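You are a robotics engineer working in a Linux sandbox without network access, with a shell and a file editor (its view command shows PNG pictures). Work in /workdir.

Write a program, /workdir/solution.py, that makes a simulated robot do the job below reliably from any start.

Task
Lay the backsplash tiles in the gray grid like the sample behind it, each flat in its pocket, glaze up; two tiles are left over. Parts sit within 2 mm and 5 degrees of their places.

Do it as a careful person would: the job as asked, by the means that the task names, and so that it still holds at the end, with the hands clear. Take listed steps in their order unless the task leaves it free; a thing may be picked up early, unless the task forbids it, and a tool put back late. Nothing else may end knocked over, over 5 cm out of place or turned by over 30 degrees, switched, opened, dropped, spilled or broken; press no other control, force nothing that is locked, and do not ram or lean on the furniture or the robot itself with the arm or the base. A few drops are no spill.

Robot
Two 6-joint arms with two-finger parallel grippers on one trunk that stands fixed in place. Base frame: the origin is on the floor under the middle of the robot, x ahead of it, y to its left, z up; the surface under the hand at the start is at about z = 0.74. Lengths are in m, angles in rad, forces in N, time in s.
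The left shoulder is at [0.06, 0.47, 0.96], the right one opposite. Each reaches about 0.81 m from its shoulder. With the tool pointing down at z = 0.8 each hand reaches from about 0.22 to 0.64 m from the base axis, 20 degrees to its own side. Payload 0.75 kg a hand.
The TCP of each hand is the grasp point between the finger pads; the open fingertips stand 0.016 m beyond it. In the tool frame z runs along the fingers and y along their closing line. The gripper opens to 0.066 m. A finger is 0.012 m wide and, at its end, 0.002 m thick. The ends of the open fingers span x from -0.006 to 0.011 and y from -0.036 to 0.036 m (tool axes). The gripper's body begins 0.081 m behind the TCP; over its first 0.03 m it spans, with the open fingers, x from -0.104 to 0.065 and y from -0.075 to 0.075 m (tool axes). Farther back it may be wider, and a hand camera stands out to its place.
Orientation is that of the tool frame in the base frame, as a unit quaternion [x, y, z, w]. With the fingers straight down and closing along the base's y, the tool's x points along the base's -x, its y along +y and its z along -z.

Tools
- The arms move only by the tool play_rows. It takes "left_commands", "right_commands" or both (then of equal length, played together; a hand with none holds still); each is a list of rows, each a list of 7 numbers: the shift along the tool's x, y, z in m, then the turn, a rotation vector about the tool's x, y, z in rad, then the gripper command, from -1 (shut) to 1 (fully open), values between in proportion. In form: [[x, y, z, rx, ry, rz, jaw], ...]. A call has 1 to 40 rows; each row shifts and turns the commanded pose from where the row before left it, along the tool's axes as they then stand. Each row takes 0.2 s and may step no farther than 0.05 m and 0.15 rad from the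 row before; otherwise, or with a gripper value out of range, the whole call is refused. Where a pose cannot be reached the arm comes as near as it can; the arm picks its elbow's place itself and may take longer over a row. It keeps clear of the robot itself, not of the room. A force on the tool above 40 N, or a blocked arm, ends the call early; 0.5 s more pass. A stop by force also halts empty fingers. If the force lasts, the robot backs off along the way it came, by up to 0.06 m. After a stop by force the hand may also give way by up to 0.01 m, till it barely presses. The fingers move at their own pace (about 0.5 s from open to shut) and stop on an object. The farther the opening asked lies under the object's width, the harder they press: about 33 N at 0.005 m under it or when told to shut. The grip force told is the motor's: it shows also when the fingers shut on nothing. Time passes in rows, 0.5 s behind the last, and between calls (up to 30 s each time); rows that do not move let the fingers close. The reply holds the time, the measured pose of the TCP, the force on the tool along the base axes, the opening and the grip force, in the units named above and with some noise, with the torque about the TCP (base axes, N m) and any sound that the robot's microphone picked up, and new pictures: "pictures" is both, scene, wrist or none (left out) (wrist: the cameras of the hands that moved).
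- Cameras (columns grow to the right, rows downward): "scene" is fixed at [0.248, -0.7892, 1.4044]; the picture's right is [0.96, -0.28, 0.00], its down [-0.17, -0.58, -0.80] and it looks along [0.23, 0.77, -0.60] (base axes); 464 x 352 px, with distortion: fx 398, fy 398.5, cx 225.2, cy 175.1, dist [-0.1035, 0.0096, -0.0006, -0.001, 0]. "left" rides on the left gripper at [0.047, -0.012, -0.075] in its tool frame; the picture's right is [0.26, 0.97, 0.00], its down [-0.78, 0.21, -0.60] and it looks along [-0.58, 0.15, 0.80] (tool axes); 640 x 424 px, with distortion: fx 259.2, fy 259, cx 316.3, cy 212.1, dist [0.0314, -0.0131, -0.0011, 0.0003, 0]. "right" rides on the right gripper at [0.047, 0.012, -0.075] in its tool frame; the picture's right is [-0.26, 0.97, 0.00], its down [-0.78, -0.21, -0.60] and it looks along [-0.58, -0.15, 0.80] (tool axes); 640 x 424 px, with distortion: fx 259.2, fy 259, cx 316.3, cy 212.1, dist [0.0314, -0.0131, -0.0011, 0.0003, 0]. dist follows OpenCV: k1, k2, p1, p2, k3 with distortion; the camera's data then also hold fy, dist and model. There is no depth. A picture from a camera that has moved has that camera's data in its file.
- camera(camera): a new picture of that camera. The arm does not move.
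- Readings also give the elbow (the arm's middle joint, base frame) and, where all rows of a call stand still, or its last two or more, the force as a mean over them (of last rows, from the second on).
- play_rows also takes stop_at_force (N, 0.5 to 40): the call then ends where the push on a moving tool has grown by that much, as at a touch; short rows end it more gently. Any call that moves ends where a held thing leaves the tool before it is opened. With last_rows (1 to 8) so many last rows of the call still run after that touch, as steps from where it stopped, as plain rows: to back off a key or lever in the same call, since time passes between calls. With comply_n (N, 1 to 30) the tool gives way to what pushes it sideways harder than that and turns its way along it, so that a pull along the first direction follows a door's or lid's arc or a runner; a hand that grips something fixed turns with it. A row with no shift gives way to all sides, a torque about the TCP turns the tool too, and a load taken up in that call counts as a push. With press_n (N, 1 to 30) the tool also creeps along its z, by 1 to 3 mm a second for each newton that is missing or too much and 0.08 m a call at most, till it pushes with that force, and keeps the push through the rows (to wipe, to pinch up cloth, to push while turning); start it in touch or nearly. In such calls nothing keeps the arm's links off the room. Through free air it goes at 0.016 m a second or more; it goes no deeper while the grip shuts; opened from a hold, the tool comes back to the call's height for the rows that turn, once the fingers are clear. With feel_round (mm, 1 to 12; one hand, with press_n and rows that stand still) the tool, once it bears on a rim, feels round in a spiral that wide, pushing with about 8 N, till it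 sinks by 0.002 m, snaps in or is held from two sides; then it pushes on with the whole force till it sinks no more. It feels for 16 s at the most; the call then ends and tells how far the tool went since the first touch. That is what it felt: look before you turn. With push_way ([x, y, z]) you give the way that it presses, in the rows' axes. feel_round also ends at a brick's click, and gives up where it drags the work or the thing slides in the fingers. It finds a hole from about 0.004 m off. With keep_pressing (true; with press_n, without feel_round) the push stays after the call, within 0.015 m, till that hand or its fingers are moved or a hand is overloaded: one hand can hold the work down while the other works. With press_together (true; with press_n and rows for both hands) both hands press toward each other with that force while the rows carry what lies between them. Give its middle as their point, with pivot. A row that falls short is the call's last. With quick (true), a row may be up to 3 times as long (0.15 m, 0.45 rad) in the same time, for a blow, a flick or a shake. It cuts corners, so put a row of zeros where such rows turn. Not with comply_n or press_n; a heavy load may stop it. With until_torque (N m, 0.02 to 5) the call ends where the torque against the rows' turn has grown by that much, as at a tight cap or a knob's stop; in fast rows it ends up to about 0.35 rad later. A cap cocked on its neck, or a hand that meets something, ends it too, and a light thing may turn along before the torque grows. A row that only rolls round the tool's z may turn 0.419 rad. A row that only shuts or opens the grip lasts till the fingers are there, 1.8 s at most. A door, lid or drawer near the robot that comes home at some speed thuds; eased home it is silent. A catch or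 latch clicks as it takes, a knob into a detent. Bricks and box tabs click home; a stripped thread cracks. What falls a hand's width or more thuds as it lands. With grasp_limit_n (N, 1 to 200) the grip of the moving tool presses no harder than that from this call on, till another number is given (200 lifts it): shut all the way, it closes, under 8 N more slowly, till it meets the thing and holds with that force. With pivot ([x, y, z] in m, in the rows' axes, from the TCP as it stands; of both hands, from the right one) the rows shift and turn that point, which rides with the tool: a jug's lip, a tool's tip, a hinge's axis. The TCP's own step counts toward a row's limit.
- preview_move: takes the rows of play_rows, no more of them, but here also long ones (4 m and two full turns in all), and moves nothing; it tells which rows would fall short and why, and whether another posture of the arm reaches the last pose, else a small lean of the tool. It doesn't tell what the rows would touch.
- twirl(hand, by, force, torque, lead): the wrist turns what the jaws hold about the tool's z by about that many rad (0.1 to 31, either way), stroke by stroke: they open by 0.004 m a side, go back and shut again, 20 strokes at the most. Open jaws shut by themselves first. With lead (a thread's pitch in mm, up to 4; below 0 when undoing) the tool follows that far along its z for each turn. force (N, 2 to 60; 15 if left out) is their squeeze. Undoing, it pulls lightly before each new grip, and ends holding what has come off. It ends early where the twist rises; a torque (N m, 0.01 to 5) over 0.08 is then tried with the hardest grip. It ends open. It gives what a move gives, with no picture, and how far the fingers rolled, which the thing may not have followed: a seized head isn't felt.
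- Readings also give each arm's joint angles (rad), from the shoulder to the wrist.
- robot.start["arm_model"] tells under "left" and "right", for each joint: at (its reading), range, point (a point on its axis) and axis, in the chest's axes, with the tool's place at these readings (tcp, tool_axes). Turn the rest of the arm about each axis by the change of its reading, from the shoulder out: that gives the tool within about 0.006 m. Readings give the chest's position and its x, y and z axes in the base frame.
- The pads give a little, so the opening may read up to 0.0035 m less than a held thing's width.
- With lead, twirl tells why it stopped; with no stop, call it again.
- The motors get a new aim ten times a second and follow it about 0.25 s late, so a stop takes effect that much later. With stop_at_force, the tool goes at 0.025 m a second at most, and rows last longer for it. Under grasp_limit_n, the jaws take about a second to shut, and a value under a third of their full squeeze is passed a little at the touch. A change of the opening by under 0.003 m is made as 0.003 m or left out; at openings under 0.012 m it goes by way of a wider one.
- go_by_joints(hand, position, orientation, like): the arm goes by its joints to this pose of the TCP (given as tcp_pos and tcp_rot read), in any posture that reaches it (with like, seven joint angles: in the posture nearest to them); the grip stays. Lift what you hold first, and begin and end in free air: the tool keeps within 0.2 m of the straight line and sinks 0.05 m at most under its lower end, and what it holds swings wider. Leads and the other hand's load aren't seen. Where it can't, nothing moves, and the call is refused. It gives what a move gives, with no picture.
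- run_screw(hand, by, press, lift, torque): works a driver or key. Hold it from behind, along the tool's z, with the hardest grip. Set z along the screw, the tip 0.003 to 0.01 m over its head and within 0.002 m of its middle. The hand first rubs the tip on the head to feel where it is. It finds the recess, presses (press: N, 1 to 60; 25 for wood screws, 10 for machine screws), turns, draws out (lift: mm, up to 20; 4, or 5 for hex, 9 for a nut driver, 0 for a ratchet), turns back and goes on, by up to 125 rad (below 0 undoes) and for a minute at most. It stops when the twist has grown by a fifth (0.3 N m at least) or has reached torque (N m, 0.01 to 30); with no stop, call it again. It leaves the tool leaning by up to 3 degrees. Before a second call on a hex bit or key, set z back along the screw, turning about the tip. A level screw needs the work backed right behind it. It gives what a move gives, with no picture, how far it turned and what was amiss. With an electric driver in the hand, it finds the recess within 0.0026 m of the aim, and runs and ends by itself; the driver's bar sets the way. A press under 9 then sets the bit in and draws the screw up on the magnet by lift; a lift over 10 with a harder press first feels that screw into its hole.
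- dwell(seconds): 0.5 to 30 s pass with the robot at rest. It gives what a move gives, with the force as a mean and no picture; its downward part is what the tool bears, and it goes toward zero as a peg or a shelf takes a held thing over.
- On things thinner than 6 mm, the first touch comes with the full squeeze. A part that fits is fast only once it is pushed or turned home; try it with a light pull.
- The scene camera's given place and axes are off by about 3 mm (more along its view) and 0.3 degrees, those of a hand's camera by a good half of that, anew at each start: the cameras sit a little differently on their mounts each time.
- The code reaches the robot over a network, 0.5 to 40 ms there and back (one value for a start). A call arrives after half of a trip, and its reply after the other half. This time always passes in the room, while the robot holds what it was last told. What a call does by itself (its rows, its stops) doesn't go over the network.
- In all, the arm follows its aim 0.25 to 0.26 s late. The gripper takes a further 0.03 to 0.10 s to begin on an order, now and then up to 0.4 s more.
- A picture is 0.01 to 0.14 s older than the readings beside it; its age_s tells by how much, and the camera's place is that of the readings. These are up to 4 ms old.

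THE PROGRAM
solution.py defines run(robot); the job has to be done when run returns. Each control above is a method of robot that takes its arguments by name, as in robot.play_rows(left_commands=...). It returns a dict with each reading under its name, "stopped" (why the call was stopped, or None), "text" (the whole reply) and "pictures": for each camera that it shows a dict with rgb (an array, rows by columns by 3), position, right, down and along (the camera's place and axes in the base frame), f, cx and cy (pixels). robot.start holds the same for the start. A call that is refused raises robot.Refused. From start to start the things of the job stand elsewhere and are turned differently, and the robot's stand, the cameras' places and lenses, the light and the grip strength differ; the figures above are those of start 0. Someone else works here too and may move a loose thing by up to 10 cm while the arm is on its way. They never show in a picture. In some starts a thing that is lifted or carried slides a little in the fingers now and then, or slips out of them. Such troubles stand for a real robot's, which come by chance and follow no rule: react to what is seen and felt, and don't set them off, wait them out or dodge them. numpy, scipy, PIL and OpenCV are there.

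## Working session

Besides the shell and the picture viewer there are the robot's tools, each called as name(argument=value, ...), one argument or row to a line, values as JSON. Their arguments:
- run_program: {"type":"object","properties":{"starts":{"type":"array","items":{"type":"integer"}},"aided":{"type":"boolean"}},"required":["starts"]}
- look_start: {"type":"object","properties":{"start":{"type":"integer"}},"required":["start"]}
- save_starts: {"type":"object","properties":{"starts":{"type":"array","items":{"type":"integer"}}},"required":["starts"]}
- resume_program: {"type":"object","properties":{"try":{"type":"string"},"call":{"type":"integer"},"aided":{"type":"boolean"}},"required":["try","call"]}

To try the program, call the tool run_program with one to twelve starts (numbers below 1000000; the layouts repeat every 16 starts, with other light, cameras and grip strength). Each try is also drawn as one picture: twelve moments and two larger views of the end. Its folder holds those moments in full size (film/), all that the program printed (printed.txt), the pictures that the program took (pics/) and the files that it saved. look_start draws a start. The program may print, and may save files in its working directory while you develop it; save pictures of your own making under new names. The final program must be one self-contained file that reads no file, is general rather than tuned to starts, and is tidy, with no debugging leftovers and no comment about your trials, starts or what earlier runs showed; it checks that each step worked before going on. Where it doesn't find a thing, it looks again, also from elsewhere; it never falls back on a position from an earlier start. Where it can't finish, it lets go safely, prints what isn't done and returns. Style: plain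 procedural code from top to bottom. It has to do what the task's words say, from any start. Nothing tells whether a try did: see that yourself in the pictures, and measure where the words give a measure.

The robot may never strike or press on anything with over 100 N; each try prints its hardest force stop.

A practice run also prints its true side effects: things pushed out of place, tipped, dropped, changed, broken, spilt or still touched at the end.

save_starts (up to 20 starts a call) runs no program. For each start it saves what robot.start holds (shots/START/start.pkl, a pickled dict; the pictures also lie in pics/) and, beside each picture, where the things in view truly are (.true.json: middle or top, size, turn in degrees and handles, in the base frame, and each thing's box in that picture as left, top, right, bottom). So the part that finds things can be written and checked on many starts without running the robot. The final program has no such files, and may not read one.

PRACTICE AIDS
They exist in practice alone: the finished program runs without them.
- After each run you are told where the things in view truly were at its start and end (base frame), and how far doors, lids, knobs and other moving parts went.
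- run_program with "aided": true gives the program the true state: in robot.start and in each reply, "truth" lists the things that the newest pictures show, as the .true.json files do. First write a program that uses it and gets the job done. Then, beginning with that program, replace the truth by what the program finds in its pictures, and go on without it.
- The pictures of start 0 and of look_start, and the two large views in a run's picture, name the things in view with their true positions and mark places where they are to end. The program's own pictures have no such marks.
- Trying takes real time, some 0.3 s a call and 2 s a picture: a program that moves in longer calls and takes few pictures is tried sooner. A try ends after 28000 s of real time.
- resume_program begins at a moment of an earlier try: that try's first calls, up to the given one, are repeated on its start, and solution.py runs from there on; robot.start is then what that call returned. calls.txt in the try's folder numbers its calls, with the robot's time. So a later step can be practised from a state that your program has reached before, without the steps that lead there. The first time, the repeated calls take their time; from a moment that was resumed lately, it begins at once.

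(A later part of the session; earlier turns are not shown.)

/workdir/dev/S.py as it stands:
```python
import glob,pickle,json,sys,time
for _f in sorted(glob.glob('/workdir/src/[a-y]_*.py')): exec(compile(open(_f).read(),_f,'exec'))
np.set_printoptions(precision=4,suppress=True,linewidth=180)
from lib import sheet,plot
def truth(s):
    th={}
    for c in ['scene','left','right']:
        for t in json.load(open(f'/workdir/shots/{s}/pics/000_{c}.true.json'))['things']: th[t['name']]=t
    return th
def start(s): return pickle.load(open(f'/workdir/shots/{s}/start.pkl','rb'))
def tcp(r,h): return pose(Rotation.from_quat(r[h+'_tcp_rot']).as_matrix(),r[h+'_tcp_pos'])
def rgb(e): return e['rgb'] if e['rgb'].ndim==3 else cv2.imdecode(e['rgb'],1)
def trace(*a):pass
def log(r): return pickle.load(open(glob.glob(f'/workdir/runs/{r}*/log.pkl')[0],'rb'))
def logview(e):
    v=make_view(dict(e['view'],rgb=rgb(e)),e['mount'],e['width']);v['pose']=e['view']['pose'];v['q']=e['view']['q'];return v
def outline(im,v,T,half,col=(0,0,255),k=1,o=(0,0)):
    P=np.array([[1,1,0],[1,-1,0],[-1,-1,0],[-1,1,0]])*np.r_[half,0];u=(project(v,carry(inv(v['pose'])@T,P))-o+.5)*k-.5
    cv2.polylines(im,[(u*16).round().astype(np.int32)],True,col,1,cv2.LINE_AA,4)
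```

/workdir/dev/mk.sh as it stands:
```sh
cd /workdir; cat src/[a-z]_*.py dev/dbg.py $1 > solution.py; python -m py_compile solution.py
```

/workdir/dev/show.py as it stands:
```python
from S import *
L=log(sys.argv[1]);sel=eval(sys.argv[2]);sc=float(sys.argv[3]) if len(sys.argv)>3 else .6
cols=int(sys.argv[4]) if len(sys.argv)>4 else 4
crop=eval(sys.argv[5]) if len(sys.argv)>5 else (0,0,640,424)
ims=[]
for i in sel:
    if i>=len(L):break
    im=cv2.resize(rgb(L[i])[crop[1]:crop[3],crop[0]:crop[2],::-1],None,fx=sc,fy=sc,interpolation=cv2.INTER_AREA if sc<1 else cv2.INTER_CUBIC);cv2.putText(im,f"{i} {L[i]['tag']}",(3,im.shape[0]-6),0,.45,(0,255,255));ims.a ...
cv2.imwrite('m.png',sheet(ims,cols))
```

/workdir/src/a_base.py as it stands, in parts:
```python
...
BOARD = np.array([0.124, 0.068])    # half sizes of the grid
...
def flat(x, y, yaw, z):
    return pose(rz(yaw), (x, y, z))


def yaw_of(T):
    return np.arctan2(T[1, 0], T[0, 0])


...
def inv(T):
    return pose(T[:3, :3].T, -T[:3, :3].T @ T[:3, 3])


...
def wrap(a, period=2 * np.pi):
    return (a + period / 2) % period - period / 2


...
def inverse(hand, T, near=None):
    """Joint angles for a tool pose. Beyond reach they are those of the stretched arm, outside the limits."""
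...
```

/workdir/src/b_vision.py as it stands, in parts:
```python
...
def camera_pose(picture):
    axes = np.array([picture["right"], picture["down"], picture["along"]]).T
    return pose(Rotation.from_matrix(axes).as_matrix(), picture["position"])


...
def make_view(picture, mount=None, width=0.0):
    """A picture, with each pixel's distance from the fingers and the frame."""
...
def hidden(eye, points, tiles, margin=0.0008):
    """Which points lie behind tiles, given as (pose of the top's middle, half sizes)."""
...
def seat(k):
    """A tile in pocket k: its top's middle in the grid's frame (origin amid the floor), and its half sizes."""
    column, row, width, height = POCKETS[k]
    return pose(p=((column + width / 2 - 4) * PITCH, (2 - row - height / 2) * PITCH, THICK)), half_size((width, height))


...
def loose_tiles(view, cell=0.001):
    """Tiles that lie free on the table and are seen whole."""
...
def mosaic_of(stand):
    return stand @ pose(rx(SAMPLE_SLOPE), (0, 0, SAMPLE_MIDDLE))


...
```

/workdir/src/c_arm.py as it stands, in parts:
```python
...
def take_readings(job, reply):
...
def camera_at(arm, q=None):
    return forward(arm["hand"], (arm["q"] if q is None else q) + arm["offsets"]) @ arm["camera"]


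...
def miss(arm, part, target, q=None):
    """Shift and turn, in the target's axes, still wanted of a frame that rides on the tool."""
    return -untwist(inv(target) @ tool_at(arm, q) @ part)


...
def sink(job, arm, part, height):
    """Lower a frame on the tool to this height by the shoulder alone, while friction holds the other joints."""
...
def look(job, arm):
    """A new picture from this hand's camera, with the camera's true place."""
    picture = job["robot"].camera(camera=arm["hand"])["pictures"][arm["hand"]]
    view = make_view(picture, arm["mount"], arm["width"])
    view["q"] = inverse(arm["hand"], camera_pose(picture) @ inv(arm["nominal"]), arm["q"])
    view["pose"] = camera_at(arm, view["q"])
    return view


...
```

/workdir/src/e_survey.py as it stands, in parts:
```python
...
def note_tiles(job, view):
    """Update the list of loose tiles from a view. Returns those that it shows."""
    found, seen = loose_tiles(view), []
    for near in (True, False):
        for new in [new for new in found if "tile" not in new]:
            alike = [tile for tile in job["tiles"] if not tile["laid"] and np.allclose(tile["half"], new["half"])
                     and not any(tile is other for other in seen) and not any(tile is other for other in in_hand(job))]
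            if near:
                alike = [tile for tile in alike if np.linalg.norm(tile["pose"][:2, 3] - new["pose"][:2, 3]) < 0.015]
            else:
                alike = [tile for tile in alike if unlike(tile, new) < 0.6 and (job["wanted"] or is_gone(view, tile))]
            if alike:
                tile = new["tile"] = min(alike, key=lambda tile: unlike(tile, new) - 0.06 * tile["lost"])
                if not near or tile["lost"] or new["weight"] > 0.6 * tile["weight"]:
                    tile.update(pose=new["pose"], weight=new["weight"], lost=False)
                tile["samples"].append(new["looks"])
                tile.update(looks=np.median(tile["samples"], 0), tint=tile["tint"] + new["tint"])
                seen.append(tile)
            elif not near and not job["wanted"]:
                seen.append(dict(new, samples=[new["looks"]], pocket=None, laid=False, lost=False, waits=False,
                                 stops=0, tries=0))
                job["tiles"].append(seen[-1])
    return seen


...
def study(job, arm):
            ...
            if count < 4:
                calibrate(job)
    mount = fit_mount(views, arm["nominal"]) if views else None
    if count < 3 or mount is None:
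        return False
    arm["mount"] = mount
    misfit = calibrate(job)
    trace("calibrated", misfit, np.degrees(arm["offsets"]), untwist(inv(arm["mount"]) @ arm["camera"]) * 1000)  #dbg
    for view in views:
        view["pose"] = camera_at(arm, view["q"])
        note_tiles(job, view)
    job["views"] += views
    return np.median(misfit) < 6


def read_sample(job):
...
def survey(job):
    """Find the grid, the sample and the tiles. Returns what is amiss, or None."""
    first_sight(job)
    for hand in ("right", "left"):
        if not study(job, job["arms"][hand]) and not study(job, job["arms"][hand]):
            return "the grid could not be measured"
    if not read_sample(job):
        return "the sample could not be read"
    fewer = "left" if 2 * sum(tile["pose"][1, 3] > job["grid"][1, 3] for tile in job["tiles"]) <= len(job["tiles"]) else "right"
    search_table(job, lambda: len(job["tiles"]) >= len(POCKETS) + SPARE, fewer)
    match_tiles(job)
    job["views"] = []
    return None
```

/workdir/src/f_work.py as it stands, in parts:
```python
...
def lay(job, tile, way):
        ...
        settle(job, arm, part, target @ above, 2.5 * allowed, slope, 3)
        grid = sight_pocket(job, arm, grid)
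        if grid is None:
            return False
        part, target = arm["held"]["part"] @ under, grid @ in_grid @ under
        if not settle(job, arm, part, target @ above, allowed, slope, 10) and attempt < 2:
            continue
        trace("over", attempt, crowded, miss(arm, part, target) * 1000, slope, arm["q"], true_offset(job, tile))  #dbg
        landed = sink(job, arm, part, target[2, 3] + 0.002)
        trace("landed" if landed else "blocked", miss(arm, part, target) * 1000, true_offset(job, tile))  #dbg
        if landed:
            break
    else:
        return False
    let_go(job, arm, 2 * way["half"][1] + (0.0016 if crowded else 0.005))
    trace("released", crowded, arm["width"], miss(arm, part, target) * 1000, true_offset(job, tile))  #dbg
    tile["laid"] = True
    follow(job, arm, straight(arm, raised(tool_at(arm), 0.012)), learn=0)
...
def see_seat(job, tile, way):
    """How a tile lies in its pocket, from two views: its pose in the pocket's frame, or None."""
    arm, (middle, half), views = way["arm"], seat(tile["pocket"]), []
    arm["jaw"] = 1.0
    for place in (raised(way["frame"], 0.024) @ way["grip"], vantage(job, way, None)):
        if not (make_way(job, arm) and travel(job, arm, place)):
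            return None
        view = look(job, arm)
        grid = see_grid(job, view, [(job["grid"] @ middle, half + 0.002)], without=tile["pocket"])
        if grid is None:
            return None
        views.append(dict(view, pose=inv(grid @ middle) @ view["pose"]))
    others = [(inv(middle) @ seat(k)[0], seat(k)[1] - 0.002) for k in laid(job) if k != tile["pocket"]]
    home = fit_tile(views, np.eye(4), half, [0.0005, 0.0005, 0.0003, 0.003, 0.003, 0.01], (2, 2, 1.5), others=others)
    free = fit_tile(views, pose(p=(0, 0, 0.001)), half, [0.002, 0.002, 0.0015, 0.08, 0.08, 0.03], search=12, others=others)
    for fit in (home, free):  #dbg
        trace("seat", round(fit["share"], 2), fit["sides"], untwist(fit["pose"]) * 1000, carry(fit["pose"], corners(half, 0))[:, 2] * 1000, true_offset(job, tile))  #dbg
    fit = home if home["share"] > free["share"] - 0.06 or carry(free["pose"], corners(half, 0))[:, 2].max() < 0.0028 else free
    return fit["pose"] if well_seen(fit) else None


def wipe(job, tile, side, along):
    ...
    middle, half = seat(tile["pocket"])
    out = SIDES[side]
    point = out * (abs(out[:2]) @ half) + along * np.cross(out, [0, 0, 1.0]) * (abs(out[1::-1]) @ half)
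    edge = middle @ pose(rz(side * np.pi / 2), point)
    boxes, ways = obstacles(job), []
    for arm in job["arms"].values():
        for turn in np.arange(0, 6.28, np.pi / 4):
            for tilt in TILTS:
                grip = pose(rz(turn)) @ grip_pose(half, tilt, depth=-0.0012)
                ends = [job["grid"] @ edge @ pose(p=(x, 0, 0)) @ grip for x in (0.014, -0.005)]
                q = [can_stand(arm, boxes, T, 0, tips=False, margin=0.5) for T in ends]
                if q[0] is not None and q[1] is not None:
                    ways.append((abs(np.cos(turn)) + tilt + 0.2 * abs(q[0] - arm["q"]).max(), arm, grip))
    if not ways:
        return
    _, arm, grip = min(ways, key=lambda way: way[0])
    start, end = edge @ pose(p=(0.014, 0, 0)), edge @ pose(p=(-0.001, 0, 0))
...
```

```bash
cd /workdir; python - <<'E'
import re
def sub(f,a,b):
    s=open(f).read();assert s.count(a)==1,(f,a,s.count(a));open(f,'w').write(s.replace(a,b))
sub('src/c_arm.py','''    picture = job["robot"].camera(camera=arm["hand"])["pictures"][arm["hand"]]
    view = make_view(picture, arm["mount"], arm["width"])
    view["q"] = inverse(arm["hand"], camera_pose(picture) @ inv(arm["nominal"]), arm["q"])
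    view["pose"] = camera_at(arm, view["q"])
    return view
''','''    reply = job["robot"].play_rows(**{arm["hand"] + "_commands": [[0, 0, 0, 0, 0, 0, arm["jaw"]]]}, pictures="wrist")
    take_readings(job, reply)
    return dict(make_view(reply["pictures"][arm["hand"]], arm["mount"], arm["width"]), arm=arm, q=arm["q"], pose=camera_at(arm))
''')
sub('src/e_survey.py','''    found, seen = loose_tiles(view), []
''','''    boards = [(T, BOARD) for T in [*job["places"], job["grid"], mosaic_of(job["sample"])]]
    found, seen = [new for new in loose_tiles(view) if not hidden(view["pose"][:3, 3], new["pose"][None, :3, 3], boards)[0]], []
''')
sub('src/e_survey.py','''new["pose"][:2, 3]) < 0.015]''','''new["pose"][:2, 3]) < 0.02]''')
sub('src/e_survey.py','''    for view in views:
        view["pose"] = camera_at(arm, view["q"])
        note_tiles(job, view)
    job["views"] += views
''','''    job["views"] += views
    for view in job["views"]:
        view["pose"] = camera_at(view["arm"], view["q"])
''')
sub('src/e_survey.py','''        return "the sample could not be read"
''','''        return "the sample could not be read"
    for view in job["views"]:
        note_tiles(job, view)
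''')
sub('src/e_survey.py','''    job["views"] = []
''','''    job.update(views=[], places=[])
''')
sub('src/f_work.py','''        landed = sink(job, arm, part, target[2, 3] + 0.002)
''','''        sink(job, arm, part, target[2, 3] + (0.0018 if crowded else 0.001))
        if 0.003 < -miss(arm, part, target)[2] < 0.0038:
            sink(job, arm, part, target[2, 3] + 0.001)
        landed = -miss(arm, part, target)[2] < 0.003
''')
sub('src/f_work.py','''    fit = home if home["share"] > free["share"] - 0.06 or''','''    fit = home if home["share"] > free["share"] - 0.18 or''')
sub('src/f_work.py','depth=-0.0012)','depth=-0.0018)')
E
grep -n "FLOOR - \|0.0008" src/b_vision.py | head; sh dev/mk.sh
```

```text
127:def hidden(eye, points, tiles, margin=0.0008):
218:        points = out * (reach - 0.0008 * (1 + slant - np.hypot(1, slant))) + places * way
```

run_program(
  starts=[2,5,7,8,10,11,13,14,15],
  aided=true,
)

```text
start 2: the program ran to its end; ended at 1033 s after 664 calls; force stops 0; side effects: none; picture: runs/016_start2/film.png
truly, at the start (base frame, m): laying grid middle [0.471, -0.069, 0.748], turned -20.0 degrees; large cream tile middle [0.376, -0.229, 0.746], turned 12.0 degrees; short brown tile middle [0.569, 0.305, 0.746], turned -19.0 degrees; square teal tile middle [0.402, 0.154, 0.746], turned -93.0 degrees; short black tile middle [0.567, -0.292, 0.746], turned -66.0 degrees; square white tile middle [0.523, 0.127, 0.746], turned -84.0 degrees; short white tile middle [0.4, -0.388, 0.746], turned 122.0 degrees; square black tile middle [0.485, -0.226, 0.746], turned -89.0 degrees; short teal tile middle [0.533, 0.208, 0.746], turned 1.0 degrees; small yellow tile middle [0.402, 0.085, 0.746], turned -106.0 degrees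; long brown tile middle [0.623, -0.355, 0.746], turned -80.0 degrees; small teal tile middle [0.388, -0.307, 0.746], turned -60.0 degrees; small cream tile middle [0.488, 0.278, 0.746], turned -87.0 degrees; mosaic sample middle [0.719, -0.15, 0.817], turned -85.0 degrees; small white tile middle [0.59, 0.225, 0.746], turned -90.0 degrees; square brown tile middle [0.615, 0.14, 0.746], turned -90.0 degrees
truly, at the end (base frame, m): laying grid middle [0.401, -0.04, 0.748], turned -21.0 degrees; large cream tile middle [0.347, 0.012, 0.758], turned -21.0 degrees; short brown tile middle [0.398, -0.008, 0.758], turned 68.0 degrees; square teal tile middle [0.437, -0.023, 0.758], turned -112.0 degrees; short black tile middle [0.495, -0.032, 0.758], turned -21.0 degrees; square white tile middle [0.479, -0.07, 0.758], turned -111.0 degrees; short white tile middle [0.3, -0.031, 0.758], turned -111.0 degrees; square black tile middle [0.338, -0.046, 0.758], turned -21.0 degrees; short teal tile middle [0.396, -0.053, 0.758], turned -22.0 degrees; small yellow tile middle [0.436, -0.068, 0.758], turned -111.0 degrees; long brown tile middle [0.399, -0.084, 0.758], turned -21.0 degrees; small teal tile middle [0.451, -0.105, 0.758], turned -22.0 degrees; small cream tile middle [0.477, -0.115, 0.758], turned -111.0 degrees; scrap tray middle [0.47, -0.51, 0.751], turned -90.0 degrees; tap handle middle [0.473, -0.66, 0.876], turned -90.0 degrees; brass ferrule middle [0.473, -0.66, 0.836], turned -90.0 degrees
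None 14 12
calls 664 pics 106 real 612 cpu 78

start 5: the program ran to its end; ended at 858 s after 528 calls; force stops 0; side effects: none; picture: runs/016_start5/film.png
truly, at the start (base frame, m): laying grid middle [0.397, -0.012, 0.748], turned -12.0 degrees; large cream tile middle [0.391, -0.165, 0.746], turned -20.0 degrees; short brown tile middle [0.454, 0.361, 0.746], turned 1.0 degrees; square teal tile middle [0.365, 0.16, 0.746], turned -71.0 degrees; short black tile middle [0.51, -0.293, 0.746], turned -69.0 degrees; square white tile middle [0.52, 0.148, 0.746], turned -100.0 degrees; short white tile middle [0.531, -0.36, 0.746], turned -16.0 degrees; square black tile middle [0.545, -0.203, 0.746], turned -94.0 degrees; short teal tile middle [0.534, 0.225, 0.746], turned -146.0 degrees; small yellow tile middle [0.442, 0.191, 0.746], turned -55.0 degrees; long brown tile middle [0.626, -0.325, 0.746], turned -84.0 degrees; small teal tile middle [0.408, -0.239, 0.746], turned -85.0 degrees; small cream tile middle [0.565, 0.345, 0.746], turned -75.0 degrees; small white tile middle [0.59, 0.275, 0.746], turned -90.0 degrees; square brown tile middle [0.615, 0.19, 0.746], turned -90.0 degrees; mosaic sample middle [0.704, -0.066, 0.817], turned -98.0 degrees
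truly, at the end (base frame, m): laying grid middle [0.397, -0.013, 0.748], turned -12.0 degrees; large cream tile middle [0.334, 0.03, 0.758], turned -12.0 degrees; short brown tile middle [0.389, 0.017, 0.758], turned 78.0 degrees; square teal tile middle [0.43, 0.009, 0.758], turned -102.0 degrees; short black tile middle [0.488, 0.01, 0.758], turned 168.0 degrees; square white tile middle [0.48, -0.03, 0.758], turned -102.0 degrees; short white tile middle [0.295, -0.02, 0.758], turned 78.0 degrees; square black tile middle [0.337, -0.029, 0.758], turned -12.0 degrees; short teal tile middle [0.394, -0.027, 0.758], turned 168.0 degrees; small yellow tile middle [0.435, -0.035, 0.758], turned -102.0 degrees; long brown tile middle [0.402, -0.057, 0.758], turned -12.0 degrees; small teal tile middle [0.457, -0.069, 0.758], turned -103.0 degrees; small cream tile middle [0.485, -0.074, 0.758], turned -102.0 degrees; scrap tray middle [0.47, -0.46, 0.751], turned -90.0 degrees; tap handle middle [0.473, -0.61, 0.876], turned -90.0 degrees; brass ferrule middle [0.473, -0.61, 0.836], turned -90.0 degrees
None 14 12
calls 528 pics 95 real 540 cpu 75

start 7: the program ran to its end; ended at 1243 s after 784 calls; force stops 0; side effects: none; picture: runs/016_start7/film.png
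truly, at the start (base frame, m): laying grid middle [0.543, -0.007, 0.748], turned -82.0 degrees; large cream tile middle [0.397, -0.185, 0.746], turned 19.0 degrees; short brown tile middle [0.389, 0.297, 0.746], turned 21.0 degrees; square teal tile middle [0.416, 0.157, 0.746], turned -94.0 degrees; short black tile middle [0.553, -0.279, 0.746], turned -100.0 degrees; square white tile middle [0.582, 0.17, 0.746], turned -8.0 degrees; short white tile middle [0.427, -0.303, 0.746], turned -24.0 degrees; square black tile middle [0.553, -0.188, 0.746], turned -71.0 degrees; short teal tile middle [0.493, 0.184, 0.746], turned -4.0 degrees; small yellow tile middle [0.586, 0.236, 0.746], turned -98.0 degrees; long brown tile middle [0.622, -0.331, 0.746], turned -57.0 degrees; small teal tile middle [0.481, -0.167, 0.746], turned -96.0 degrees; small cream tile middle [0.599, 0.341, 0.746], turned -90.0 degrees; small white tile middle [0.64, 0.275, 0.746], turned -90.0 degrees
truly, at the end (base frame, m): laying grid middle [0.525, 0.004, 0.748], turned -81.0 degrees; large cream tile middle [0.543, 0.077, 0.758], turned -81.0 degrees; short brown tile middle [0.55, 0.022, 0.758], turned 9.0 degrees; square teal tile middle [0.556, -0.018, 0.758], turned -171.0 degrees; short black tile middle [0.58, -0.073, 0.758], turned -81.0 degrees; square white tile middle [0.538, -0.078, 0.758], turned -81.0 degrees; short white tile middle [0.482, 0.097, 0.758], turned 9.0 degrees; square black tile middle [0.488, 0.055, 0.758], turned 9.0 degrees; short teal tile middle [0.512, 0.003, 0.758], turned 99.0 degrees; small yellow tile middle [0.518, -0.039, 0.758], turned -81.0 degrees; long brown tile middle [0.485, -0.016, 0.758], turned -81.0 degrees; small teal tile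 middle [0.494, -0.071, 0.758], turned -82.0 degrees; small cream tile middle [0.498, -0.099, 0.758], turned -172.0 degrees; scrap tray middle [0.52, -0.46, 0.751], turned -90.0 degrees; tap handle middle [0.523, -0.61, 0.876], turned -90.0 degrees; faucet bonnet middle [0.523, -0.61, 0.817], turned -90.0 degrees
None 14 12
The right arm was stopped: stopped in row 8 (right hand): the held thing left the tool; the commanded pose is now the measured one
calls 784 pics 126 real 715 cpu 82

start 8: the program ran to its end; ended at 1915 s after 1125 calls; force stops 0; side effects: none; picture: runs/016_start8/film.png
truly, at the start (base frame, m): laying grid middle [0.539, -0.054, 0.748], turned -37.0 degrees; large cream tile middle [0.397, -0.25, 0.746], turned -22.0 degrees; short brown tile middle [0.368, 0.209, 0.746], turned -44.0 degrees; square teal tile middle [0.495, 0.129, 0.746], turned -89.0 degrees; short black tile middle [0.567, -0.344, 0.746], turned -34.0 degrees; square white tile middle [0.565, 0.14, 0.746], turned -87.0 degrees; short white tile middle [0.493, -0.403, 0.746], turned -18.0 degrees; square black tile middle [0.573, -0.247, 0.746], turned -91.0 degrees; short teal tile middle [0.497, 0.243, 0.746], turned -1.0 degrees; small yellow tile middle [0.432, 0.144, 0.746], turned -70.0 degrees; long brown tile middle [0.653, -0.284, 0.746], turned -74.0 degrees; small teal tile middle [0.419, -0.335, 0.746], turned -102.0 degrees; small cream tile middle [0.63, 0.281, 0.746], turned -101.0 degrees; small white tile middle [0.64, 0.225, 0.746], turned -90.0 degrees; square brown tile middle [0.665, 0.14, 0.746], turned -90.0 degrees
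truly, at the end (base frame, m): laying grid middle [0.528, -0.069, 0.748], turned -31.0 degrees; large cream tile middle [0.485, -0.011, 0.76], turned -31.0 degrees; short brown tile middle [0.531, -0.038, 0.758], turned 59.0 degrees; square teal tile middle [0.566, -0.059, 0.758], turned -120.0 degrees; short black tile middle [0.622, -0.075, 0.758], turned -31.0 degrees; square white tile middle [0.601, -0.112, 0.758], turned -120.0 degrees; short white tile middle [0.429, -0.044, 0.758], turned 59.0 degrees; square black tile middle [0.466, -0.065, 0.758], turned -121.0 degrees; short teal tile middle [0.522, -0.081, 0.758], turned -31.0 degrees; small yellow tile middle [0.557, -0.102, 0.758], turned -120.0 degrees; long brown tile middle [0.316, 0.001, 0.746], turned 91.0 degrees; small teal tile middle [0.567, -0.141, 0.758], turned -122.0 degrees; small cream tile middle [0.591, -0.156, 0.758], turned -121.0 degrees; scrap tray middle [0.52, -0.51, 0.751], turned -90.0 degrees; tap handle middle [0.523, -0.66, 0.876], turned -90.0 degrees; faucet bonnet middle [0.523, -0.66, 0.817], turned -90.0 degrees
None 14 12
calls 1125 pics 181 real 1140 cpu 153

start 10: the program ran to its end; ended at 1351 s after 751 calls; force stops 0; side effects: none; picture: runs/016_start10/film.png
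truly, at the start (base frame, m): laying grid middle [0.522, -0.036, 0.748], turned 2.0 degrees; large cream tile middle [0.453, -0.194, 0.746], turned 34.0 degrees; short brown tile middle [0.498, 0.309, 0.746], turned -10.0 degrees; square teal tile middle [0.457, 0.124, 0.746], turned -96.0 degrees; short black tile middle [0.586, -0.315, 0.746], turned 174.0 degrees; square white tile middle [0.583, 0.115, 0.746], turned -93.0 degrees; short white tile middle [0.408, -0.365, 0.746], turned 12.0 degrees; square black tile middle [0.634, -0.244, 0.746], turned -118.0 degrees; short teal tile middle [0.546, 0.178, 0.746], turned -8.0 degrees; small yellow tile middle [0.527, 0.231, 0.746], turned -71.0 degrees; long brown tile middle [0.705, -0.269, 0.746], turned -93.0 degrees; small teal tile middle [0.549, -0.209, 0.746], turned -81.0 degrees; small cream tile middle [0.575, 0.269, 0.746], turned -64.0 degrees; small white tile middle [0.64, 0.225, 0.746], turned -90.0 degrees; square brown tile middle [0.665, 0.14, 0.746], turned -90.0 degrees
truly, at the end (base frame, m): laying grid middle [0.494, -0.066, 0.748], turned 2.0 degrees; large cream tile middle [0.423, -0.04, 0.758], turned -178.0 degrees; short brown tile middle [0.478, -0.038, 0.758], turned 92.0 degrees; square teal tile middle [0.521, -0.036, 0.758], turned -88.0 degrees; short black tile middle [0.576, -0.02, 0.758], turned -177.0 degrees; square white tile middle [0.578, -0.062, 0.758], turned -87.0 degrees; short white tile middle [0.397, -0.098, 0.758], turned 92.0 degrees; square black tile middle [0.439, -0.096, 0.758], turned -88.0 degrees; short teal tile middle [0.494, -0.079, 0.758], turned -178.0 degrees; small yellow tile middle [0.536, -0.078, 0.758], turned -88.0 degrees; long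 brown tile middle [0.51, -0.108, 0.758], turned -178.0 degrees; small teal tile middle [0.565, -0.105, 0.758], turned -87.0 degrees; small cream tile middle [0.593, -0.103, 0.758], turned -88.0 degrees; scrap tray middle [0.52, -0.51, 0.751], turned -90.0 degrees; small white tile middle [0.64, 0.225, 0.746], turned -90.0 degrees
None 15 12
calls 751 pics 128 real 765 cpu 107

start 11: the program ran to its end; ended at 859 s after 549 calls; force stops 0; side effects: none; picture: runs/016_start11/film.png
truly, at the start (base frame, m): laying grid middle [0.449, -0.016, 0.748], turned -104.0 degrees; large cream tile middle [0.418, -0.205, 0.746], turned 5.0 degrees; short brown tile middle [0.448, 0.315, 0.746], turned 9.0 degrees; square teal tile middle [0.407, 0.18, 0.746], turned 41.0 degrees; short black tile middle [0.584, -0.246, 0.746], turned -101.0 degrees; square white tile middle [0.52, 0.185, 0.746], turned -70.0 degrees; short white tile middle [0.53, -0.338, 0.746], turned 26.0 degrees; square black tile middle [0.525, -0.203, 0.746], turned -89.0 degrees; short teal tile middle [0.514, 0.257, 0.746], turned -2.0 degrees; small yellow tile middle [0.344, 0.266, 0.746], turned 154.0 degrees; long brown tile middle [0.641, -0.247, 0.746], turned -87.0 degrees; small teal tile middle [0.336, -0.267, 0.746], turned -81.0 degrees; small cream tile middle [0.521, 0.347, 0.746], turned -62.0 degrees; small white tile middle [0.59, 0.275, 0.746], turned -90.0 degrees; square brown tile middle [0.615, 0.19, 0.746], turned -90.0 degrees
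truly, at the end (base frame, m): laying grid middle [0.449, -0.014, 0.748], turned -104.0 degrees; large cream tile middle [0.493, 0.048, 0.758], turned -104.0 degrees; short brown tile middle [0.479, -0.007, 0.758], turned -14.0 degrees; square teal tile middle [0.469, -0.048, 0.758], turned -13.0 degrees; short black tile middle [0.47, -0.105, 0.758], turned -104.0 degrees; square white tile middle [0.429, -0.095, 0.758], turned -104.0 degrees; short white tile middle [0.445, 0.089, 0.758], turned -14.0 degrees; square black tile middle [0.434, 0.048, 0.758], turned -104.0 degrees; short teal tile middle [0.436, -0.01, 0.758], turned 76.0 degrees; small yellow tile middle [0.425, -0.051, 0.758], turned 77.0 degrees; long brown tile middle [0.404, -0.017, 0.758], turned -104.0 degrees; small teal tile middle [0.392, -0.073, 0.758], turned -14.0 degrees; small cream tile middle [0.385, -0.099, 0.758], turned -102.0 degrees; scrap tray middle [0.47, -0.46, 0.751], turned -90.0 degrees; tap handle middle [0.473, -0.61, 0.876], turned -90.0 degrees; faucet bonnet middle [0.473, -0.61, 0.817], turned -90.0 degrees
None 14 12
calls 549 pics 98 real 539 cpu 69

start 13: the program ran to its end; ended at 1115 s after 645 calls; force stops 0; side effects: none; picture: runs/016_start13/film.png
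truly, at the start (base frame, m): laying grid middle [0.454, 0.038, 0.748], turned -112.0 degrees; large cream tile middle [0.442, -0.157, 0.746], turned 0.0 degrees; short brown tile middle [0.453, 0.401, 0.746], turned -106.0 degrees; square teal tile middle [0.443, 0.24, 0.746], turned -99.0 degrees; short black tile middle [0.598, -0.152, 0.746], turned -105.0 degrees; square white tile middle [0.538, 0.224, 0.746], turned -98.0 degrees; short white tile middle [0.514, -0.222, 0.746], turned 161.0 degrees; square black tile middle [0.534, -0.151, 0.746], turned -98.0 degrees; short teal tile middle [0.531, 0.297, 0.746], turned -2.0 degrees; small yellow tile middle [0.352, 0.217, 0.746], turned -74.0 degrees; long brown tile middle [0.646, -0.263, 0.746], turned -121.0 degrees; small teal tile middle [0.436, -0.25, 0.746], turned -93.0 degrees; small cream tile middle [0.528, 0.384, 0.746], turned -110.0 degrees; small white tile middle [0.59, 0.325, 0.746], turned -90.0 degrees; square brown tile middle [0.615, 0.24, 0.746], turned -90.0 degrees; mosaic sample middle [0.718, 0.009, 0.817], turned -95.0 degrees
truly, at the end (base frame, m): laying grid middle [0.453, 0.038, 0.748], turned -112.0 degrees; large cream tile middle [0.506, 0.093, 0.758], turned 68.0 degrees; short brown tile middle [0.484, 0.041, 0.758], turned 158.0 degrees; square teal tile middle [0.469, 0.001, 0.758], turned -112.0 degrees; short black tile middle [0.462, -0.055, 0.758], turned -112.0 degrees; square white tile middle [0.422, -0.04, 0.758], turned -112.0 degrees; short white tile middle [0.464, 0.14, 0.758], turned 158.0 degrees; square black tile middle [0.448, 0.101, 0.758], turned -111.0 degrees; short teal tile middle [0.441, 0.043, 0.758], turned 68.0 degrees; small yellow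 tile middle [0.425, 0.005, 0.758], turned -22.0 degrees; long brown tile middle [0.409, 0.041, 0.758], turned -112.0 degrees; small teal tile middle [0.388, -0.011, 0.758], turned -23.0 degrees; small cream tile middle [0.378, -0.037, 0.758], turned 158.0 degrees; tap handle middle [0.473, -0.56, 0.876], turned -90.0 degrees; faucet bonnet middle [0.473, -0.56, 0.817], turned -90.0 degrees; small white tile middle [0.59, 0.325, 0.746], turned -90.0 degrees
None 14 12
The right arm was stopped: stopped in row 5 (right hand): the held thing left the tool; the commanded pose is now the measured one
calls 645 pics 108 real 636 cpu 90

start 14: the program ran to its end; ended at 1384 s after 824 calls; force stops 0; side effects: none; picture: runs/016_start14/film.png
truly, at the start (base frame, m): laying grid middle [0.578, -0.006, 0.748], turned -81.0 degrees; large cream tile middle [0.515, -0.199, 0.746], turned -20.0 degrees; short brown tile middle [0.421, 0.196, 0.746], turned 2.0 degrees; square teal tile middle [0.436, 0.065, 0.746], turned 172.0 degrees; short black tile middle [0.615, -0.327, 0.746], turned -97.0 degrees; square white tile middle [0.628, 0.184, 0.746], turned -81.0 degrees; short white tile middle [0.452, -0.282, 0.746], turned 65.0 degrees; square black tile middle [0.621, -0.202, 0.746], turned -114.0 degrees; short teal tile middle [0.55, 0.191, 0.746], turned -12.0 degrees; small yellow tile middle [0.567, 0.28, 0.746], turned -92.0 degrees; long brown tile middle [0.695, -0.259, 0.746], turned -78.0 degrees; small teal tile middle [0.417, -0.206, 0.746], turned -119.0 degrees; small cream tile middle [0.517, 0.297, 0.746], turned -80.0 degrees
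truly, at the end (base frame, m): laying grid middle [0.554, -0.028, 0.748], turned -79.0 degrees; large cream tile middle [0.568, 0.046, 0.758], turned -79.0 degrees; short brown tile middle [0.578, -0.009, 0.758], turned -169.0 degrees; square teal tile middle [0.586, -0.05, 0.758], turned 11.0 degrees; short black tile middle [0.61, -0.104, 0.758], turned -79.0 degrees; square white tile middle [0.569, -0.111, 0.758], turned -79.0 degrees; short white tile middle [0.508, 0.062, 0.758], turned -169.0 degrees; square black tile middle [0.515, 0.022, 0.758], turned -79.0 degrees; short teal tile middle [0.54, -0.031, 0.758], turned -79.0 degrees; small yellow tile middle [0.547, -0.072, 0.758], turned -170.0 degrees; long brown tile middle [0.514, -0.05, 0.758], turned -79.0 degrees; small teal tile middle [0.525, -0.104, 0.758], turned -79.0 degrees; small cream tile middle [0.53, -0.133, 0.758], turned -79.0 degrees; scrap tray middle [0.57, -0.46, 0.751], turned -90.0 degrees
None 14 12
calls 824 pics 130 real 748 cpu 88

start 15: the program ran to its end; ended at 1145 s after 697 calls; force stops 0; side effects: none; picture: runs/016_start15/film.png
truly, at the start (base frame, m): laying grid middle [0.53, 0.001, 0.748], turned -93.0 degrees; large cream tile middle [0.332, -0.09, 0.746], turned -24.0 degrees; short brown tile middle [0.343, 0.255, 0.746], turned 29.0 degrees; square teal tile middle [0.392, 0.065, 0.746], turned -116.0 degrees; short black tile middle [0.432, -0.188, 0.746], turned -102.0 degrees; square white tile middle [0.432, 0.187, 0.746], turned -81.0 degrees; short white tile middle [0.356, -0.34, 0.746], turned -131.0 degrees; square black tile middle [0.508, -0.179, 0.746], turned 109.0 degrees; short teal tile middle [0.537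, 0.194, 0.746], turned 20.0 degrees; small yellow tile middle [0.337, 0.195, 0.746], turned -75.0 degrees; long brown tile middle [0.575, -0.209, 0.746], turned -94.0 degrees; small teal tile middle [0.455, -0.26, 0.746], turned 153.0 degrees; small cream tile middle [0.501, 0.336, 0.746], turned 86.0 degrees; square brown tile middle [0.615, 0.19, 0.746], turned -90.0 degrees; small white tile middle [0.59, 0.275, 0.746], turned -90.0 degrees; mosaic sample middle [0.73, -0.066, 0.817], turned -68.0 degrees
truly, at the end (base frame, m): laying grid middle [0.531, 0.002, 0.748], turned -92.0 degrees; large cream tile middle [0.562, 0.071, 0.758], turned -92.0 degrees; short brown tile middle [0.559, 0.015, 0.758], turned 178.0 degrees; square teal tile middle [0.558, -0.026, 0.758], turned -92.0 degrees; short black tile middle [0.569, -0.084, 0.758], turned -92.0 degrees; square white tile middle [0.528, -0.082, 0.758], turned -92.0 degrees; short white tile middle [0.506, 0.102, 0.758], turned -2.0 degrees; square black tile middle [0.504, 0.06, 0.758], turned 178.0 degrees; short teal tile middle [0.517, 0.003, 0.758], turned -92.0 degrees; small yellow tile middle [0.515, -0.04, 0.758], turned -92.0 degrees; long brown tile middle [0.488, -0.011, 0.758], turned -92.0 degrees; small teal tile middle [0.487, -0.066, 0.76], turned -177.0 degrees; small cream tile middle [0.485, -0.095, 0.758], turned -2.0 degrees; scrap tray middle [0.47, -0.46, 0.751], turned -90.0 degrees; small white tile middle [0.59, 0.275, 0.746], turned -90.0 degrees; square brown tile middle [0.615, 0.19, 0.746], turned -90.0 degrees
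None 14 12
The right arm was stopped: stopped in row 5 (right hand): the held thing left the tool; the commanded pose is now the measured one
The right arm was stopped: stopped in row 5 (right hand): the held thing left the tool; the commanded pose is now the measured one
calls 697 pics 116 real 620 cpu 73
```

```bash
cd /workdir/runs; for s in 2 5 7 8 10 11 13 14 15; do echo "== $s: landed $(grep -c ' landed' 016_start$s/trace.txt) blocked $(grep -c ' blocked' 016_start$s/trace.txt) wipes $(grep -c 'wipe from' 016_start$s/trace.txt) goodF $(grep -c 'good False' 016_start$s/trace.txt) steps $(grep -c '=====' 016_start$s/trace.txt) unsettled $(grep -c unsettled 016_start$s/trace.txt) pulls $(grep -c pulled 016_start$s/trace.txt) drags $(grep -c dragged 016_start$s/trace.txt) searched $(grep -c 'grid searched' 016_start$s/trace.txt)"; done; grep -v "travel\|settled\|study\|match\|rivals" 016_start15/trace.txt | grep -n "small teal" ; grep -v "travel\|study\|match\|rivals" 016_start15/trace.txt | awk '/===== small teal/{f=1} /===== small cream/{f=0} f' | cut -c1-230 | head -70
```

```text
== 2: landed 12 blocked 7 wipes 0 goodF 0 steps 14 unsettled 7 pulls 0 drags 0 searched 1
== 5: landed 12 blocked 1 wipes 0 goodF 0 steps 13 unsettled 2 pulls 0 drags 0 searched 0
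== 7: landed 12 blocked 9 wipes 0 goodF 0 steps 20 unsettled 4 pulls 1 drags 0 searched 0
== 8: landed 11 blocked 12 wipes 4 goodF 1 steps 25 unsettled 14 pulls 0 drags 1 searched 13
== 10: landed 12 blocked 5 wipes 0 goodF 0 steps 20 unsettled 2 pulls 1 drags 1 searched 4
== 11: landed 12 blocked 2 wipes 0 goodF 1 steps 14 unsettled 2 pulls 0 drags 1 searched 1
== 13: landed 12 blocked 4 wipes 0 goodF 0 steps 15 unsettled 5 pulls 0 drags 0 searched 1
== 14: landed 12 blocked 6 wipes 0 goodF 1 steps 23 unsettled 11 pulls 1 drags 1 searched 1
== 15: landed 12 blocked 1 wipes 0 goodF 0 steps 20 unsettled 6 pulls 0 drags 0 searched 0
44:[169 p34] ===== small teal tile ('right', array([0.01, 0.01]), (0.0), (0.1), True)
[169 p34] ===== small teal tile ('right', array([0.01, 0.01]), (0.0), (0.1), True)
[175 p35] first True 1.0 [1. 1. 1. 1.] [ 0.61  0.16  0.53 -0.29  0.77  1.72]
[177 p36] second 1.0 [1. 1. 1. 1.] [ 0.62  0.13  0.58 -0.59  1.59 -0.55]
[178 p36] settled 0 [-0.01 -0.72 -0.59  2.59  1.19 -2.9 ]
[179 p36] down [ 0.31 -0.77 -0.23 -0.09 -1.62  2.34]
[181 p36] shut 0.0234 32.7 [ 0.01 -0.65 -0.45  1.41 -1.16  4.67]
[184 p37] held 0.94 [0.86 0.14 1.   0.14] [ 0.43 -0.01  0.08 -0.03 -0.58 -0.89]
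[184 p37] grid 26 183 0.86 [-0.09 -0.25  0.46 -3.8   4.96  0.7 ]
[185 p37] settled 0 [-0.1  -0.5  -0.56 -3.79  0.22  2.27]
[189 p37] unsettled [ 1.01 -0.31  0.98 -2.58 -4.54 -4.48]
[190 p38] held 0.94 [1.   0.   1.   0.14] [ 0.65 -0.    1.16 -0.16  1.03 -0.98]
[190 p38] grid 12 154 0.84 [-0.01  0.06 -0.06  1.03 -0.5  -0.2 ]
[192 p38] settled 2 [ 0.07 -0.12 -0.53 -2.16 -3.25 -8.56]
[192 p38] over 0 0 [-0.6  -1.01 -7.03 -2.16 -3.25 -8.56] [0.19 0.25] [ 0.85  0.86  1.22 -0.36  0.85 -1.98] ('TRUE', array([-0.8,  1.6,  6. ]), (1.0), 1)
[194 p38] landed [ 0.25  0.15 -1.22  1.36 -9.23 -6.04] ('TRUE', array([ 0.3,  0.6, -0. ]), (1.0), 1)
[196 p38] released 0 0.0304 [ 0.26 -1.19 -1.59 -4.03 -9.43 -9.26] ('TRUE', array([ 0.3,  0.6, -0. ]), (1.0), 0)
[200 p39] grid 26 213 0.86 [ 0.44 -0.08  0.02 -3.94  4.04 -0.21]
[203 p40] grid 26 275 0.9 [-0.12 -0.02  0.02 -1.21  3.57 -0.37]
[203 p40] seat 0.98 [1.   1.   0.93 1.  ] [-0.16 -0.17  0.66  0.12  0.01  0.87] [0.65 0.66 0.65 0.66] ('TRUE', array([ 0.3,  0.6, -0. ]), (1.0), 0)
[203 p40] seat 1.0 [1. 1. 1. 1.] [ -0.07  -0.08   1.24   4.82 -11.31   4.32] [1.04 1.16 1.32 1.44] ('TRUE', array([ 0.3,  0.6, -0. ]), (1.0), 0)
[203 p40] good True ('TRUE', array([ 0.3,  0.6, -0. ]), (1.0), 0)
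[203 p40] ===== short brown tile ('left', array([0.03, 0.01]), (0.9), (1.4), True)
[209 p41] first True 1.0 [1. 1. 1. 1.] [-0.35 -0.38  1.12 -0.02  0.6   1.31]
[211 p42] second 1.0 [1. 1. 1. 1.] [-0.28 -0.1   1.53 -0.56  2.22  2.82]
[213 p42] settled 1 [-0.07  0.27  0.81 -3.12  8.43  6.42]
[214 p42] down [-0.48  0.61  0.5  -0.76  9.8   7.07]
[216 p42] shut 0.0234 33.2 [ 0.25  0.24  0.85 -1.61  6.09  6.78]
[220 p43] held 0.92 [1.  0.2 1.  0.6] [-0.14 -0.14  0.3  -0.23  0.79 -0.66]
[220 p43] grid 26 196 0.91 [ 0.19  0.13  0.42  2.74  1.17 -3.03]
[225 p43] unsettled [1.09 0.09 0.45 1.02 1.26 1.43]
[228 p43] settled 2 [-0.72  0.34 -0.6   4.34  7.72 -4.04]
[229 p44] held 0.88 [1.  0.1 1.  0.6] [-0.1  -0.09  0.35  0.14  0.59 -0.21]
[229 p44] grid 12 224 0.88 [-0.06  0.16  0.08 -0.19  0.8   1.56]
[230 p44] settled 1 [-0.25  0.12 -0.05  5.45  5.58 -4.92]
[230 p44] over 0 0 [-0.81  0.77 -6.55  5.45  5.58 -4.92] [ 0.18 -0.21] [ 0.9   1.16  0.7  -0.62  0.92 -2.03] ('TRUE', array([0.4, 1.3, 6. ]), (1.0), 0)
[233 p44] landed [ 0.43 -0.74 -1.64  2.39  1.93 -2.26] ('TRUE', array([-0.5,  0.3,  1. ]), (1.0), 0)
[235 p44] released 0 0.0304 [ 0.62 -0.95 -1.51  1.2  -0.74 -4.59] ('TRUE', array([-0.5,  0.3, -0. ]), (0.0), 0)
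[239 p45] grid 26 290 0.9 [ 0.08 -0.16  0.41  2.1   1.26 -1.91]
[242 p46] grid 26 206 0.92 [ 0.09  0.45  1.15 -1.36 -1.63  2.95]
[242 p46] seat 0.94 [1.   0.71 1.   1.  ] [-0.54 -0.3   0.82 -0.39  0.8  -1.61] [0.84 0.82 0.82 0.8 ] ('TRUE', array([-0.5,  0.3, -0. ]), (0.0), 0)
[242 p46] seat 1.0 [1. 1. 1. 1.] [-0.65 -0.37  1.43 14.79 19.15  1.67] [1.28 2.06 0.8  1.58] ('TRUE', array([-0.5,  0.3, -0. ]), (0.0), 0)
[242 p46] good True ('TRUE', array([-0.5,  0.3, -0. ]), (0.0), 0)
[242 p46] ===== long brown tile ('right', array([0.04, 0.01]), (0.1), (0.9), True)
[248 p47] first True 1.0 [1. 1. 1. 1.] [-0.41  0.61 -0.04  0.12 -1.07 -1.49]
[250 p48] second 1.0 [1. 1. 1. 1.] [-0.19  0.52  0.48  0.22 -3.39 -1.63]
[252 p48] settled 1 [-0.07 -0.49  0.16 -5.29 -1.55 -4.57]
[255 p48] down [-0.12 -0.55  2.34 -3.54  0.05 -7.45]
[257 p48] shut 0.0234 33.2 [-0.08 -0.66  2.15 -4.63 -1.11 -8.92]
[260 p49] held 0.94 [1.   0.77 1.   0.54] [ 0.15  0.26 -2.08  0.55  2.85 -0.36]
[260 p49] grid 26 137 0.89 [-0.43 -0.39  0.35 -0.77 -0.64 -0.98]
[261 p49] settled 0 [-0.18  0.41 -0.89  2.9  -2.56 -0.86]
[264 p49] settled 2 [-0.09 -0.22 -0.99  0.37 -3.77  3.85]
[265 p50] held 0.85 [1.   0.77 1.   0.31] [ 0.14  0.19 -1.82  0.06  5.18 -4.03]
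[265 p50] grid 12 134 0.88 [ 0.15 -0.15 -0.19 -1.12 -1.19 -0.18]
[270 p50] settled 5 [-0.25 -0.15  0.82  5.12 -3.81 -2.52]
[270 p50] over 0 1 [-0.69  0.33 -5.68  5.12 -3.81 -2.52] [ 0.2  -0.22] [0.7  1.   0.94 0.41 0.95 2.17] ('TRUE', array([-0.9,  1.6,  5. ]), (0.0), 0)
[273 p50] blocked [-1.79  0.52 -4.42  6.16  3.77 -2.51] ('TRUE', array([-1.9,  1.6,  4. ]), (1.0), 0)
[274 p50] settled 0 [-0.26  0.24  1.7   5.88 -2.33  0.31]
[275 p51] held 0.88 [1.   0.54 1.   0.54] [ 0.14 -0.13 -2.07  0.34  2.68 -1.67]
[275 p51] grid 12 123 0.85 [-0.31 -0.32  0.25  0.21  0.7   1.1 ]
[282 p51] settled 7 [ 0.21  0.14 -0.11  8.27 10.24  3.59]
[282 p51] over 1 1 [-0.49  0.89 -6.61  8.27 10.24  3.59] [ 0.23 -0.24] [0.7  0.99 0.96 0.42 0.93 2.17] ('TRUE', array([-0.8,  0.6,  6. ]), (0.0), 1)
[283 p51] landed [ 0.93 -0.13 -1.45  3.96  3.02  3.88] ('TRUE', array([ 0.2, -0.3,  1. ]), (0.0), 0)
[285 p51] released 1 0.0265 [ 1.32  0.08 -1.05  3.92  3.01  3.83] ('TRUE', array([ 0.2, -0.3, -0. ]), (0.0), 0)
[289 p52] grid 26 181 0.88 [0.02 1.24 0.07 0.35 0.69 2.31]
[292 p53] grid 26 270 0.86 [ 0.3  -0.53 -0.22 -0.34 -0.27  0.81]
[292 p53] seat 0.99 [0.93 1.   1.   0.81] [ 0.51 -0.65  0.63  0.32 -0.16 -0.41] [0.62 0.63 0.64 0.64] ('TRUE', array([ 0.2, -0.3, -0. ]), (0.0), 0)
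[292 p53] seat 0.96 [0.93 1.   1.   0.73] [ 0.48 -0.56  0.97 -0.12 -5.96  1.31] [0.73 0.73 1.21 1.21] ('TRUE', array([ 0.2, -0.3, -0. ]), (0.0), 0)
[292 p53] good True ('TRUE', array([ 0.2, -0.3, -0. ]), (0.0), 0)
[292 p53] ===== square teal tile ('right', array([0.03, 0.03]), (1.0), (2.1), True)
```

```bash
cd /workdir/dev; cat > t13.py <<'E'
from S import *
NAMES=['large cream','short brown','square teal','short black','square white','short white','square black','short teal','small yellow','long brown','small teal','small cream']
def tpose(t): return flat(*t['centre'][:2],np.radians(t['yaw']),t['centre'][2])
for r in sys.argv[1:]:
  L=log(r);st={}
  for i,e in enumerate(L):
    th=e['truth']
    for k in e['laid']:
        t=th[NAMES[k]+' tile'];d=inv(tpose(th['laying grid'])@seat(k)[0])@tpose(t)
        o=((d[:3,3]+[0,0,.002])*1000).round(1);bad=bool(o[2]>0.5)
        if bad!=st.get(k,False):print(r,i,e['tag'],e['fn'],NAMES[k],o,round(np.degrees(wrap(yaw_of(d),np.pi/2)),1),t.get('tilt'))
        st[k]=bad
E
python t13.py 016_start15 016_start8 016_start2 016_start7 016_start10 016_start11 016_start13 016_start14; cd ../runs;  grep -v "travel\|study\|match\|rivals\|settled" 016_start15/trace.txt | awk '/===== small cream/{f=1} /===== short black/{f=0} f' | cut -c1-200 | head -40
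```

```text
016_start15 69 414 see_seat small teal [-0.7  0.6  3. ] 8.0 13
016_start8 136 865 see_seat large cream [2.5 0.  2. ] 0.0 3
016_start2 85 549 sight_pocket small teal [1.6 0.8 2. ] 0.0 8
016_start2 86 559 see_seat small teal [-0.2  0.1 -0. ] -1.0 0
016_start11 53 279 sight_pocket small yellow [-0.8 -0.1  1. ] -1.0 3
016_start11 54 289 sight_pocket small yellow [-0.8 -0.1 -0. ] 0.0 0
[486 p83] ===== small cream tile ('left', array([0.01, 0.01]), (0.0), (0.0), False)
[489 p84] first True 1.0 [1. 1. 1. 1.] [0.22 0.25 2.62 0.64 1.14 1.49]
[491 p85] second 1.0 [1. 1. 1. 1.] [-0.07  0.15  2.19  1.05  1.44  4.26]
[493 p85] down [-0.85  0.99  0.87 10.49 -0.35  4.99]
[495 p85] shut 0.0234 33.5 [-1.07  1.11  0.68 12.   -1.62  5.36]
[498 p86] held 0.94 [1.   0.14 1.   0.14] [ 0.35  0.23  0.47 -0.05 -0.18  0.26]
[502 p86] set down [-2.13  2.05 -1.21  4.8   1.85  3.96]
[504 p86] ===== small cream tile ('right', array([0.01, 0.01]), (0.1), (0.9), True)
[509 p87] first True 1.0 [1. 1. 1. 1.] [ 0.18  0.73  2.78  0.36 -0.53  6.62]
[511 p88] second 1.0 [1. 1. 1. 1.] [ 0.3   0.39  1.54 -0.29 -0.91  2.82]
[516 p88] down [  1.01  -2.28   1.44 -10.75  -5.88  -1.23]
[518 p88] shut 0.0234 33.4 [ 0.1  -0.71 -0.37 -8.81 -2.17  2.15]
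[521 p89] held 1.0 [1.   0.14 1.   0.14] [ 1.   -0.09  0.66 -0.09  0.96 -0.73]
[521 p89] grid 26 82 0.88 [ 0.64 -0.13  0.25 -0.    0.75 -4.1 ]
[527 p90] held 1.0 [1.   0.14 1.   0.14] [ 1.02 -0.13  0.52  0.07 -0.13 -1.53]
[527 p90] grid 12 66 0.87 [-0.2  -0.47 -0.17  0.12  0.67  2.29]
[530 p90] over 0 1 [-0.35  0.91 -5.98  0.5   0.45  1.12] [ 0.2  -0.26] [0.58 0.8  1.34 0.5  0.81 1.95] ('TRUE', array([-0.7,  1. ,  5. ]), (0.0), 0)
[533 p90] landed [-0.05 -0.22 -2.13 -8.19 -0.08  0.64] ('TRUE', array([0.3, 0.1, 1. ]), (0.0), 0)
[535 p90] released 1 0.0265 [ -0.18  -0.14  -2.53 -10.14   1.21   3.18] ('TRUE', array([-0.4, -1.6, -0. ]), (-1.0), 1)
[539 p91] grid 26 80 0.86 [-0.27  0.94  0.28 -1.6   0.74  6.18]
[542 p92] grid 26 198 0.82 [ 0.58 -0.06 -0.18  0.75 -0.56 -0.49]
[542 p92] seat 1.0 [1. 1. 1. 1.] [ 0.43 -0.48  0.39  0.13  0.3  -0.25] [0.39 0.4  0.39 0.39] ('TRUE', array([-0.4, -1.6, -0. ]), (0.0), 0)
[542 p92] seat 1.0 [1. 1. 1. 1.] [ 0.41 -0.45  0.66 12.46 13.48 -1.69] [0.67 0.98 0.33 0.65] ('TRUE', array([-0.4, -1.6, -0. ]), (0.0), 0)
[542 p92] good True ('TRUE', array([-0.4, -1.6, -0. ]), (0.0), 0)
```

```bash
cd /workdir/runs;  grep -v "travel\|study\|match\|rivals\|settled" 016_start15/trace.txt | awk -F'[[ ]' '$2>=385 && $2<=420' | cut -c1-200; cd ../dev; python show.py 016_start15 "[66,67,68,69,70]" 0.7 3
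```

```text
[388 p67] down [ 0.31 -0.1   0.1  -2.29  3.34  6.92]
[390 p67] shut 0.0519 32.4 [ 0.24  0.25  0.56 -1.47  7.84  8.49]
[393 p68] held 0.94 [1.  0.6 1.  0.5] [ 0.95  0.03  0.42 -0.71 -9.84  9.25]
[393 p68] grid 26 85 0.82 [ 0.05  0.21 -0.25 -0.4  -0.32 -0.37]
[396 p69] held 0.94 [1.  0.6 1.  0.5] [  0.91   0.08   0.6   -1.07 -10.69   8.42]
[396 p69] grid 12 76 0.79 [-0.38 -0.33  0.05 -0.09 -0.24  1.69]
[405 p69] over 0 0 [-0.49  0.68 -4.76  3.75  4.24  5.5 ] [ 0.17 -0.26] [0.52 0.92 1.16 0.67 0.84 1.81] ('TRUE', array([-1. ,  1.3,  3. ]), (0.0), 0)
[408 p69] landed [ 0.74 -0.25 -1.97 -8.54 -1.52  8.23] ('TRUE', array([ 0.1,  0.4, -0. ]), (0.0), 1)
[410 p69] released 0 0.0577 [  1.57  -1.05  -2.21 -14.98  -3.56   5.17] ('TRUE', array([ 0.1,  0.4, -0. ]), (0.0), 0)
[414 p70] grid 26 111 0.79 [ 0.14 -0.31 -0.3  -0.41  0.15 -3.77]
[417 p71] grid 26 213 0.86 [ 0.19  0.13 -0.23  0.28 -0.27  1.17]
[417 p71] seat 1.0 [1. 1. 1. 1.] [ 0.51 -0.32  0.53 -0.71  1.15 -0.39] [0.58 0.54 0.52 0.48] ('TRUE', array([ 0.1,  0.4, -0. ]), (0.0), 0)
[417 p71] seat 1.0 [1. 1. 1. 1.] [ 0.55 -0.28  0.78 -6.03  8.58 -0.88] [1.17 0.85 0.71 0.39] ('TRUE', array([ 0.1,  0.4, -0. ]), (0.0), 0)
[417 p71] good True ('TRUE', array([ 0.1,  0.4, -0. ]), (0.0), 0)
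[417 p71] ===== square black tile ('right', array([0.03, 0.03]), (0.0), (0.0), False)
```

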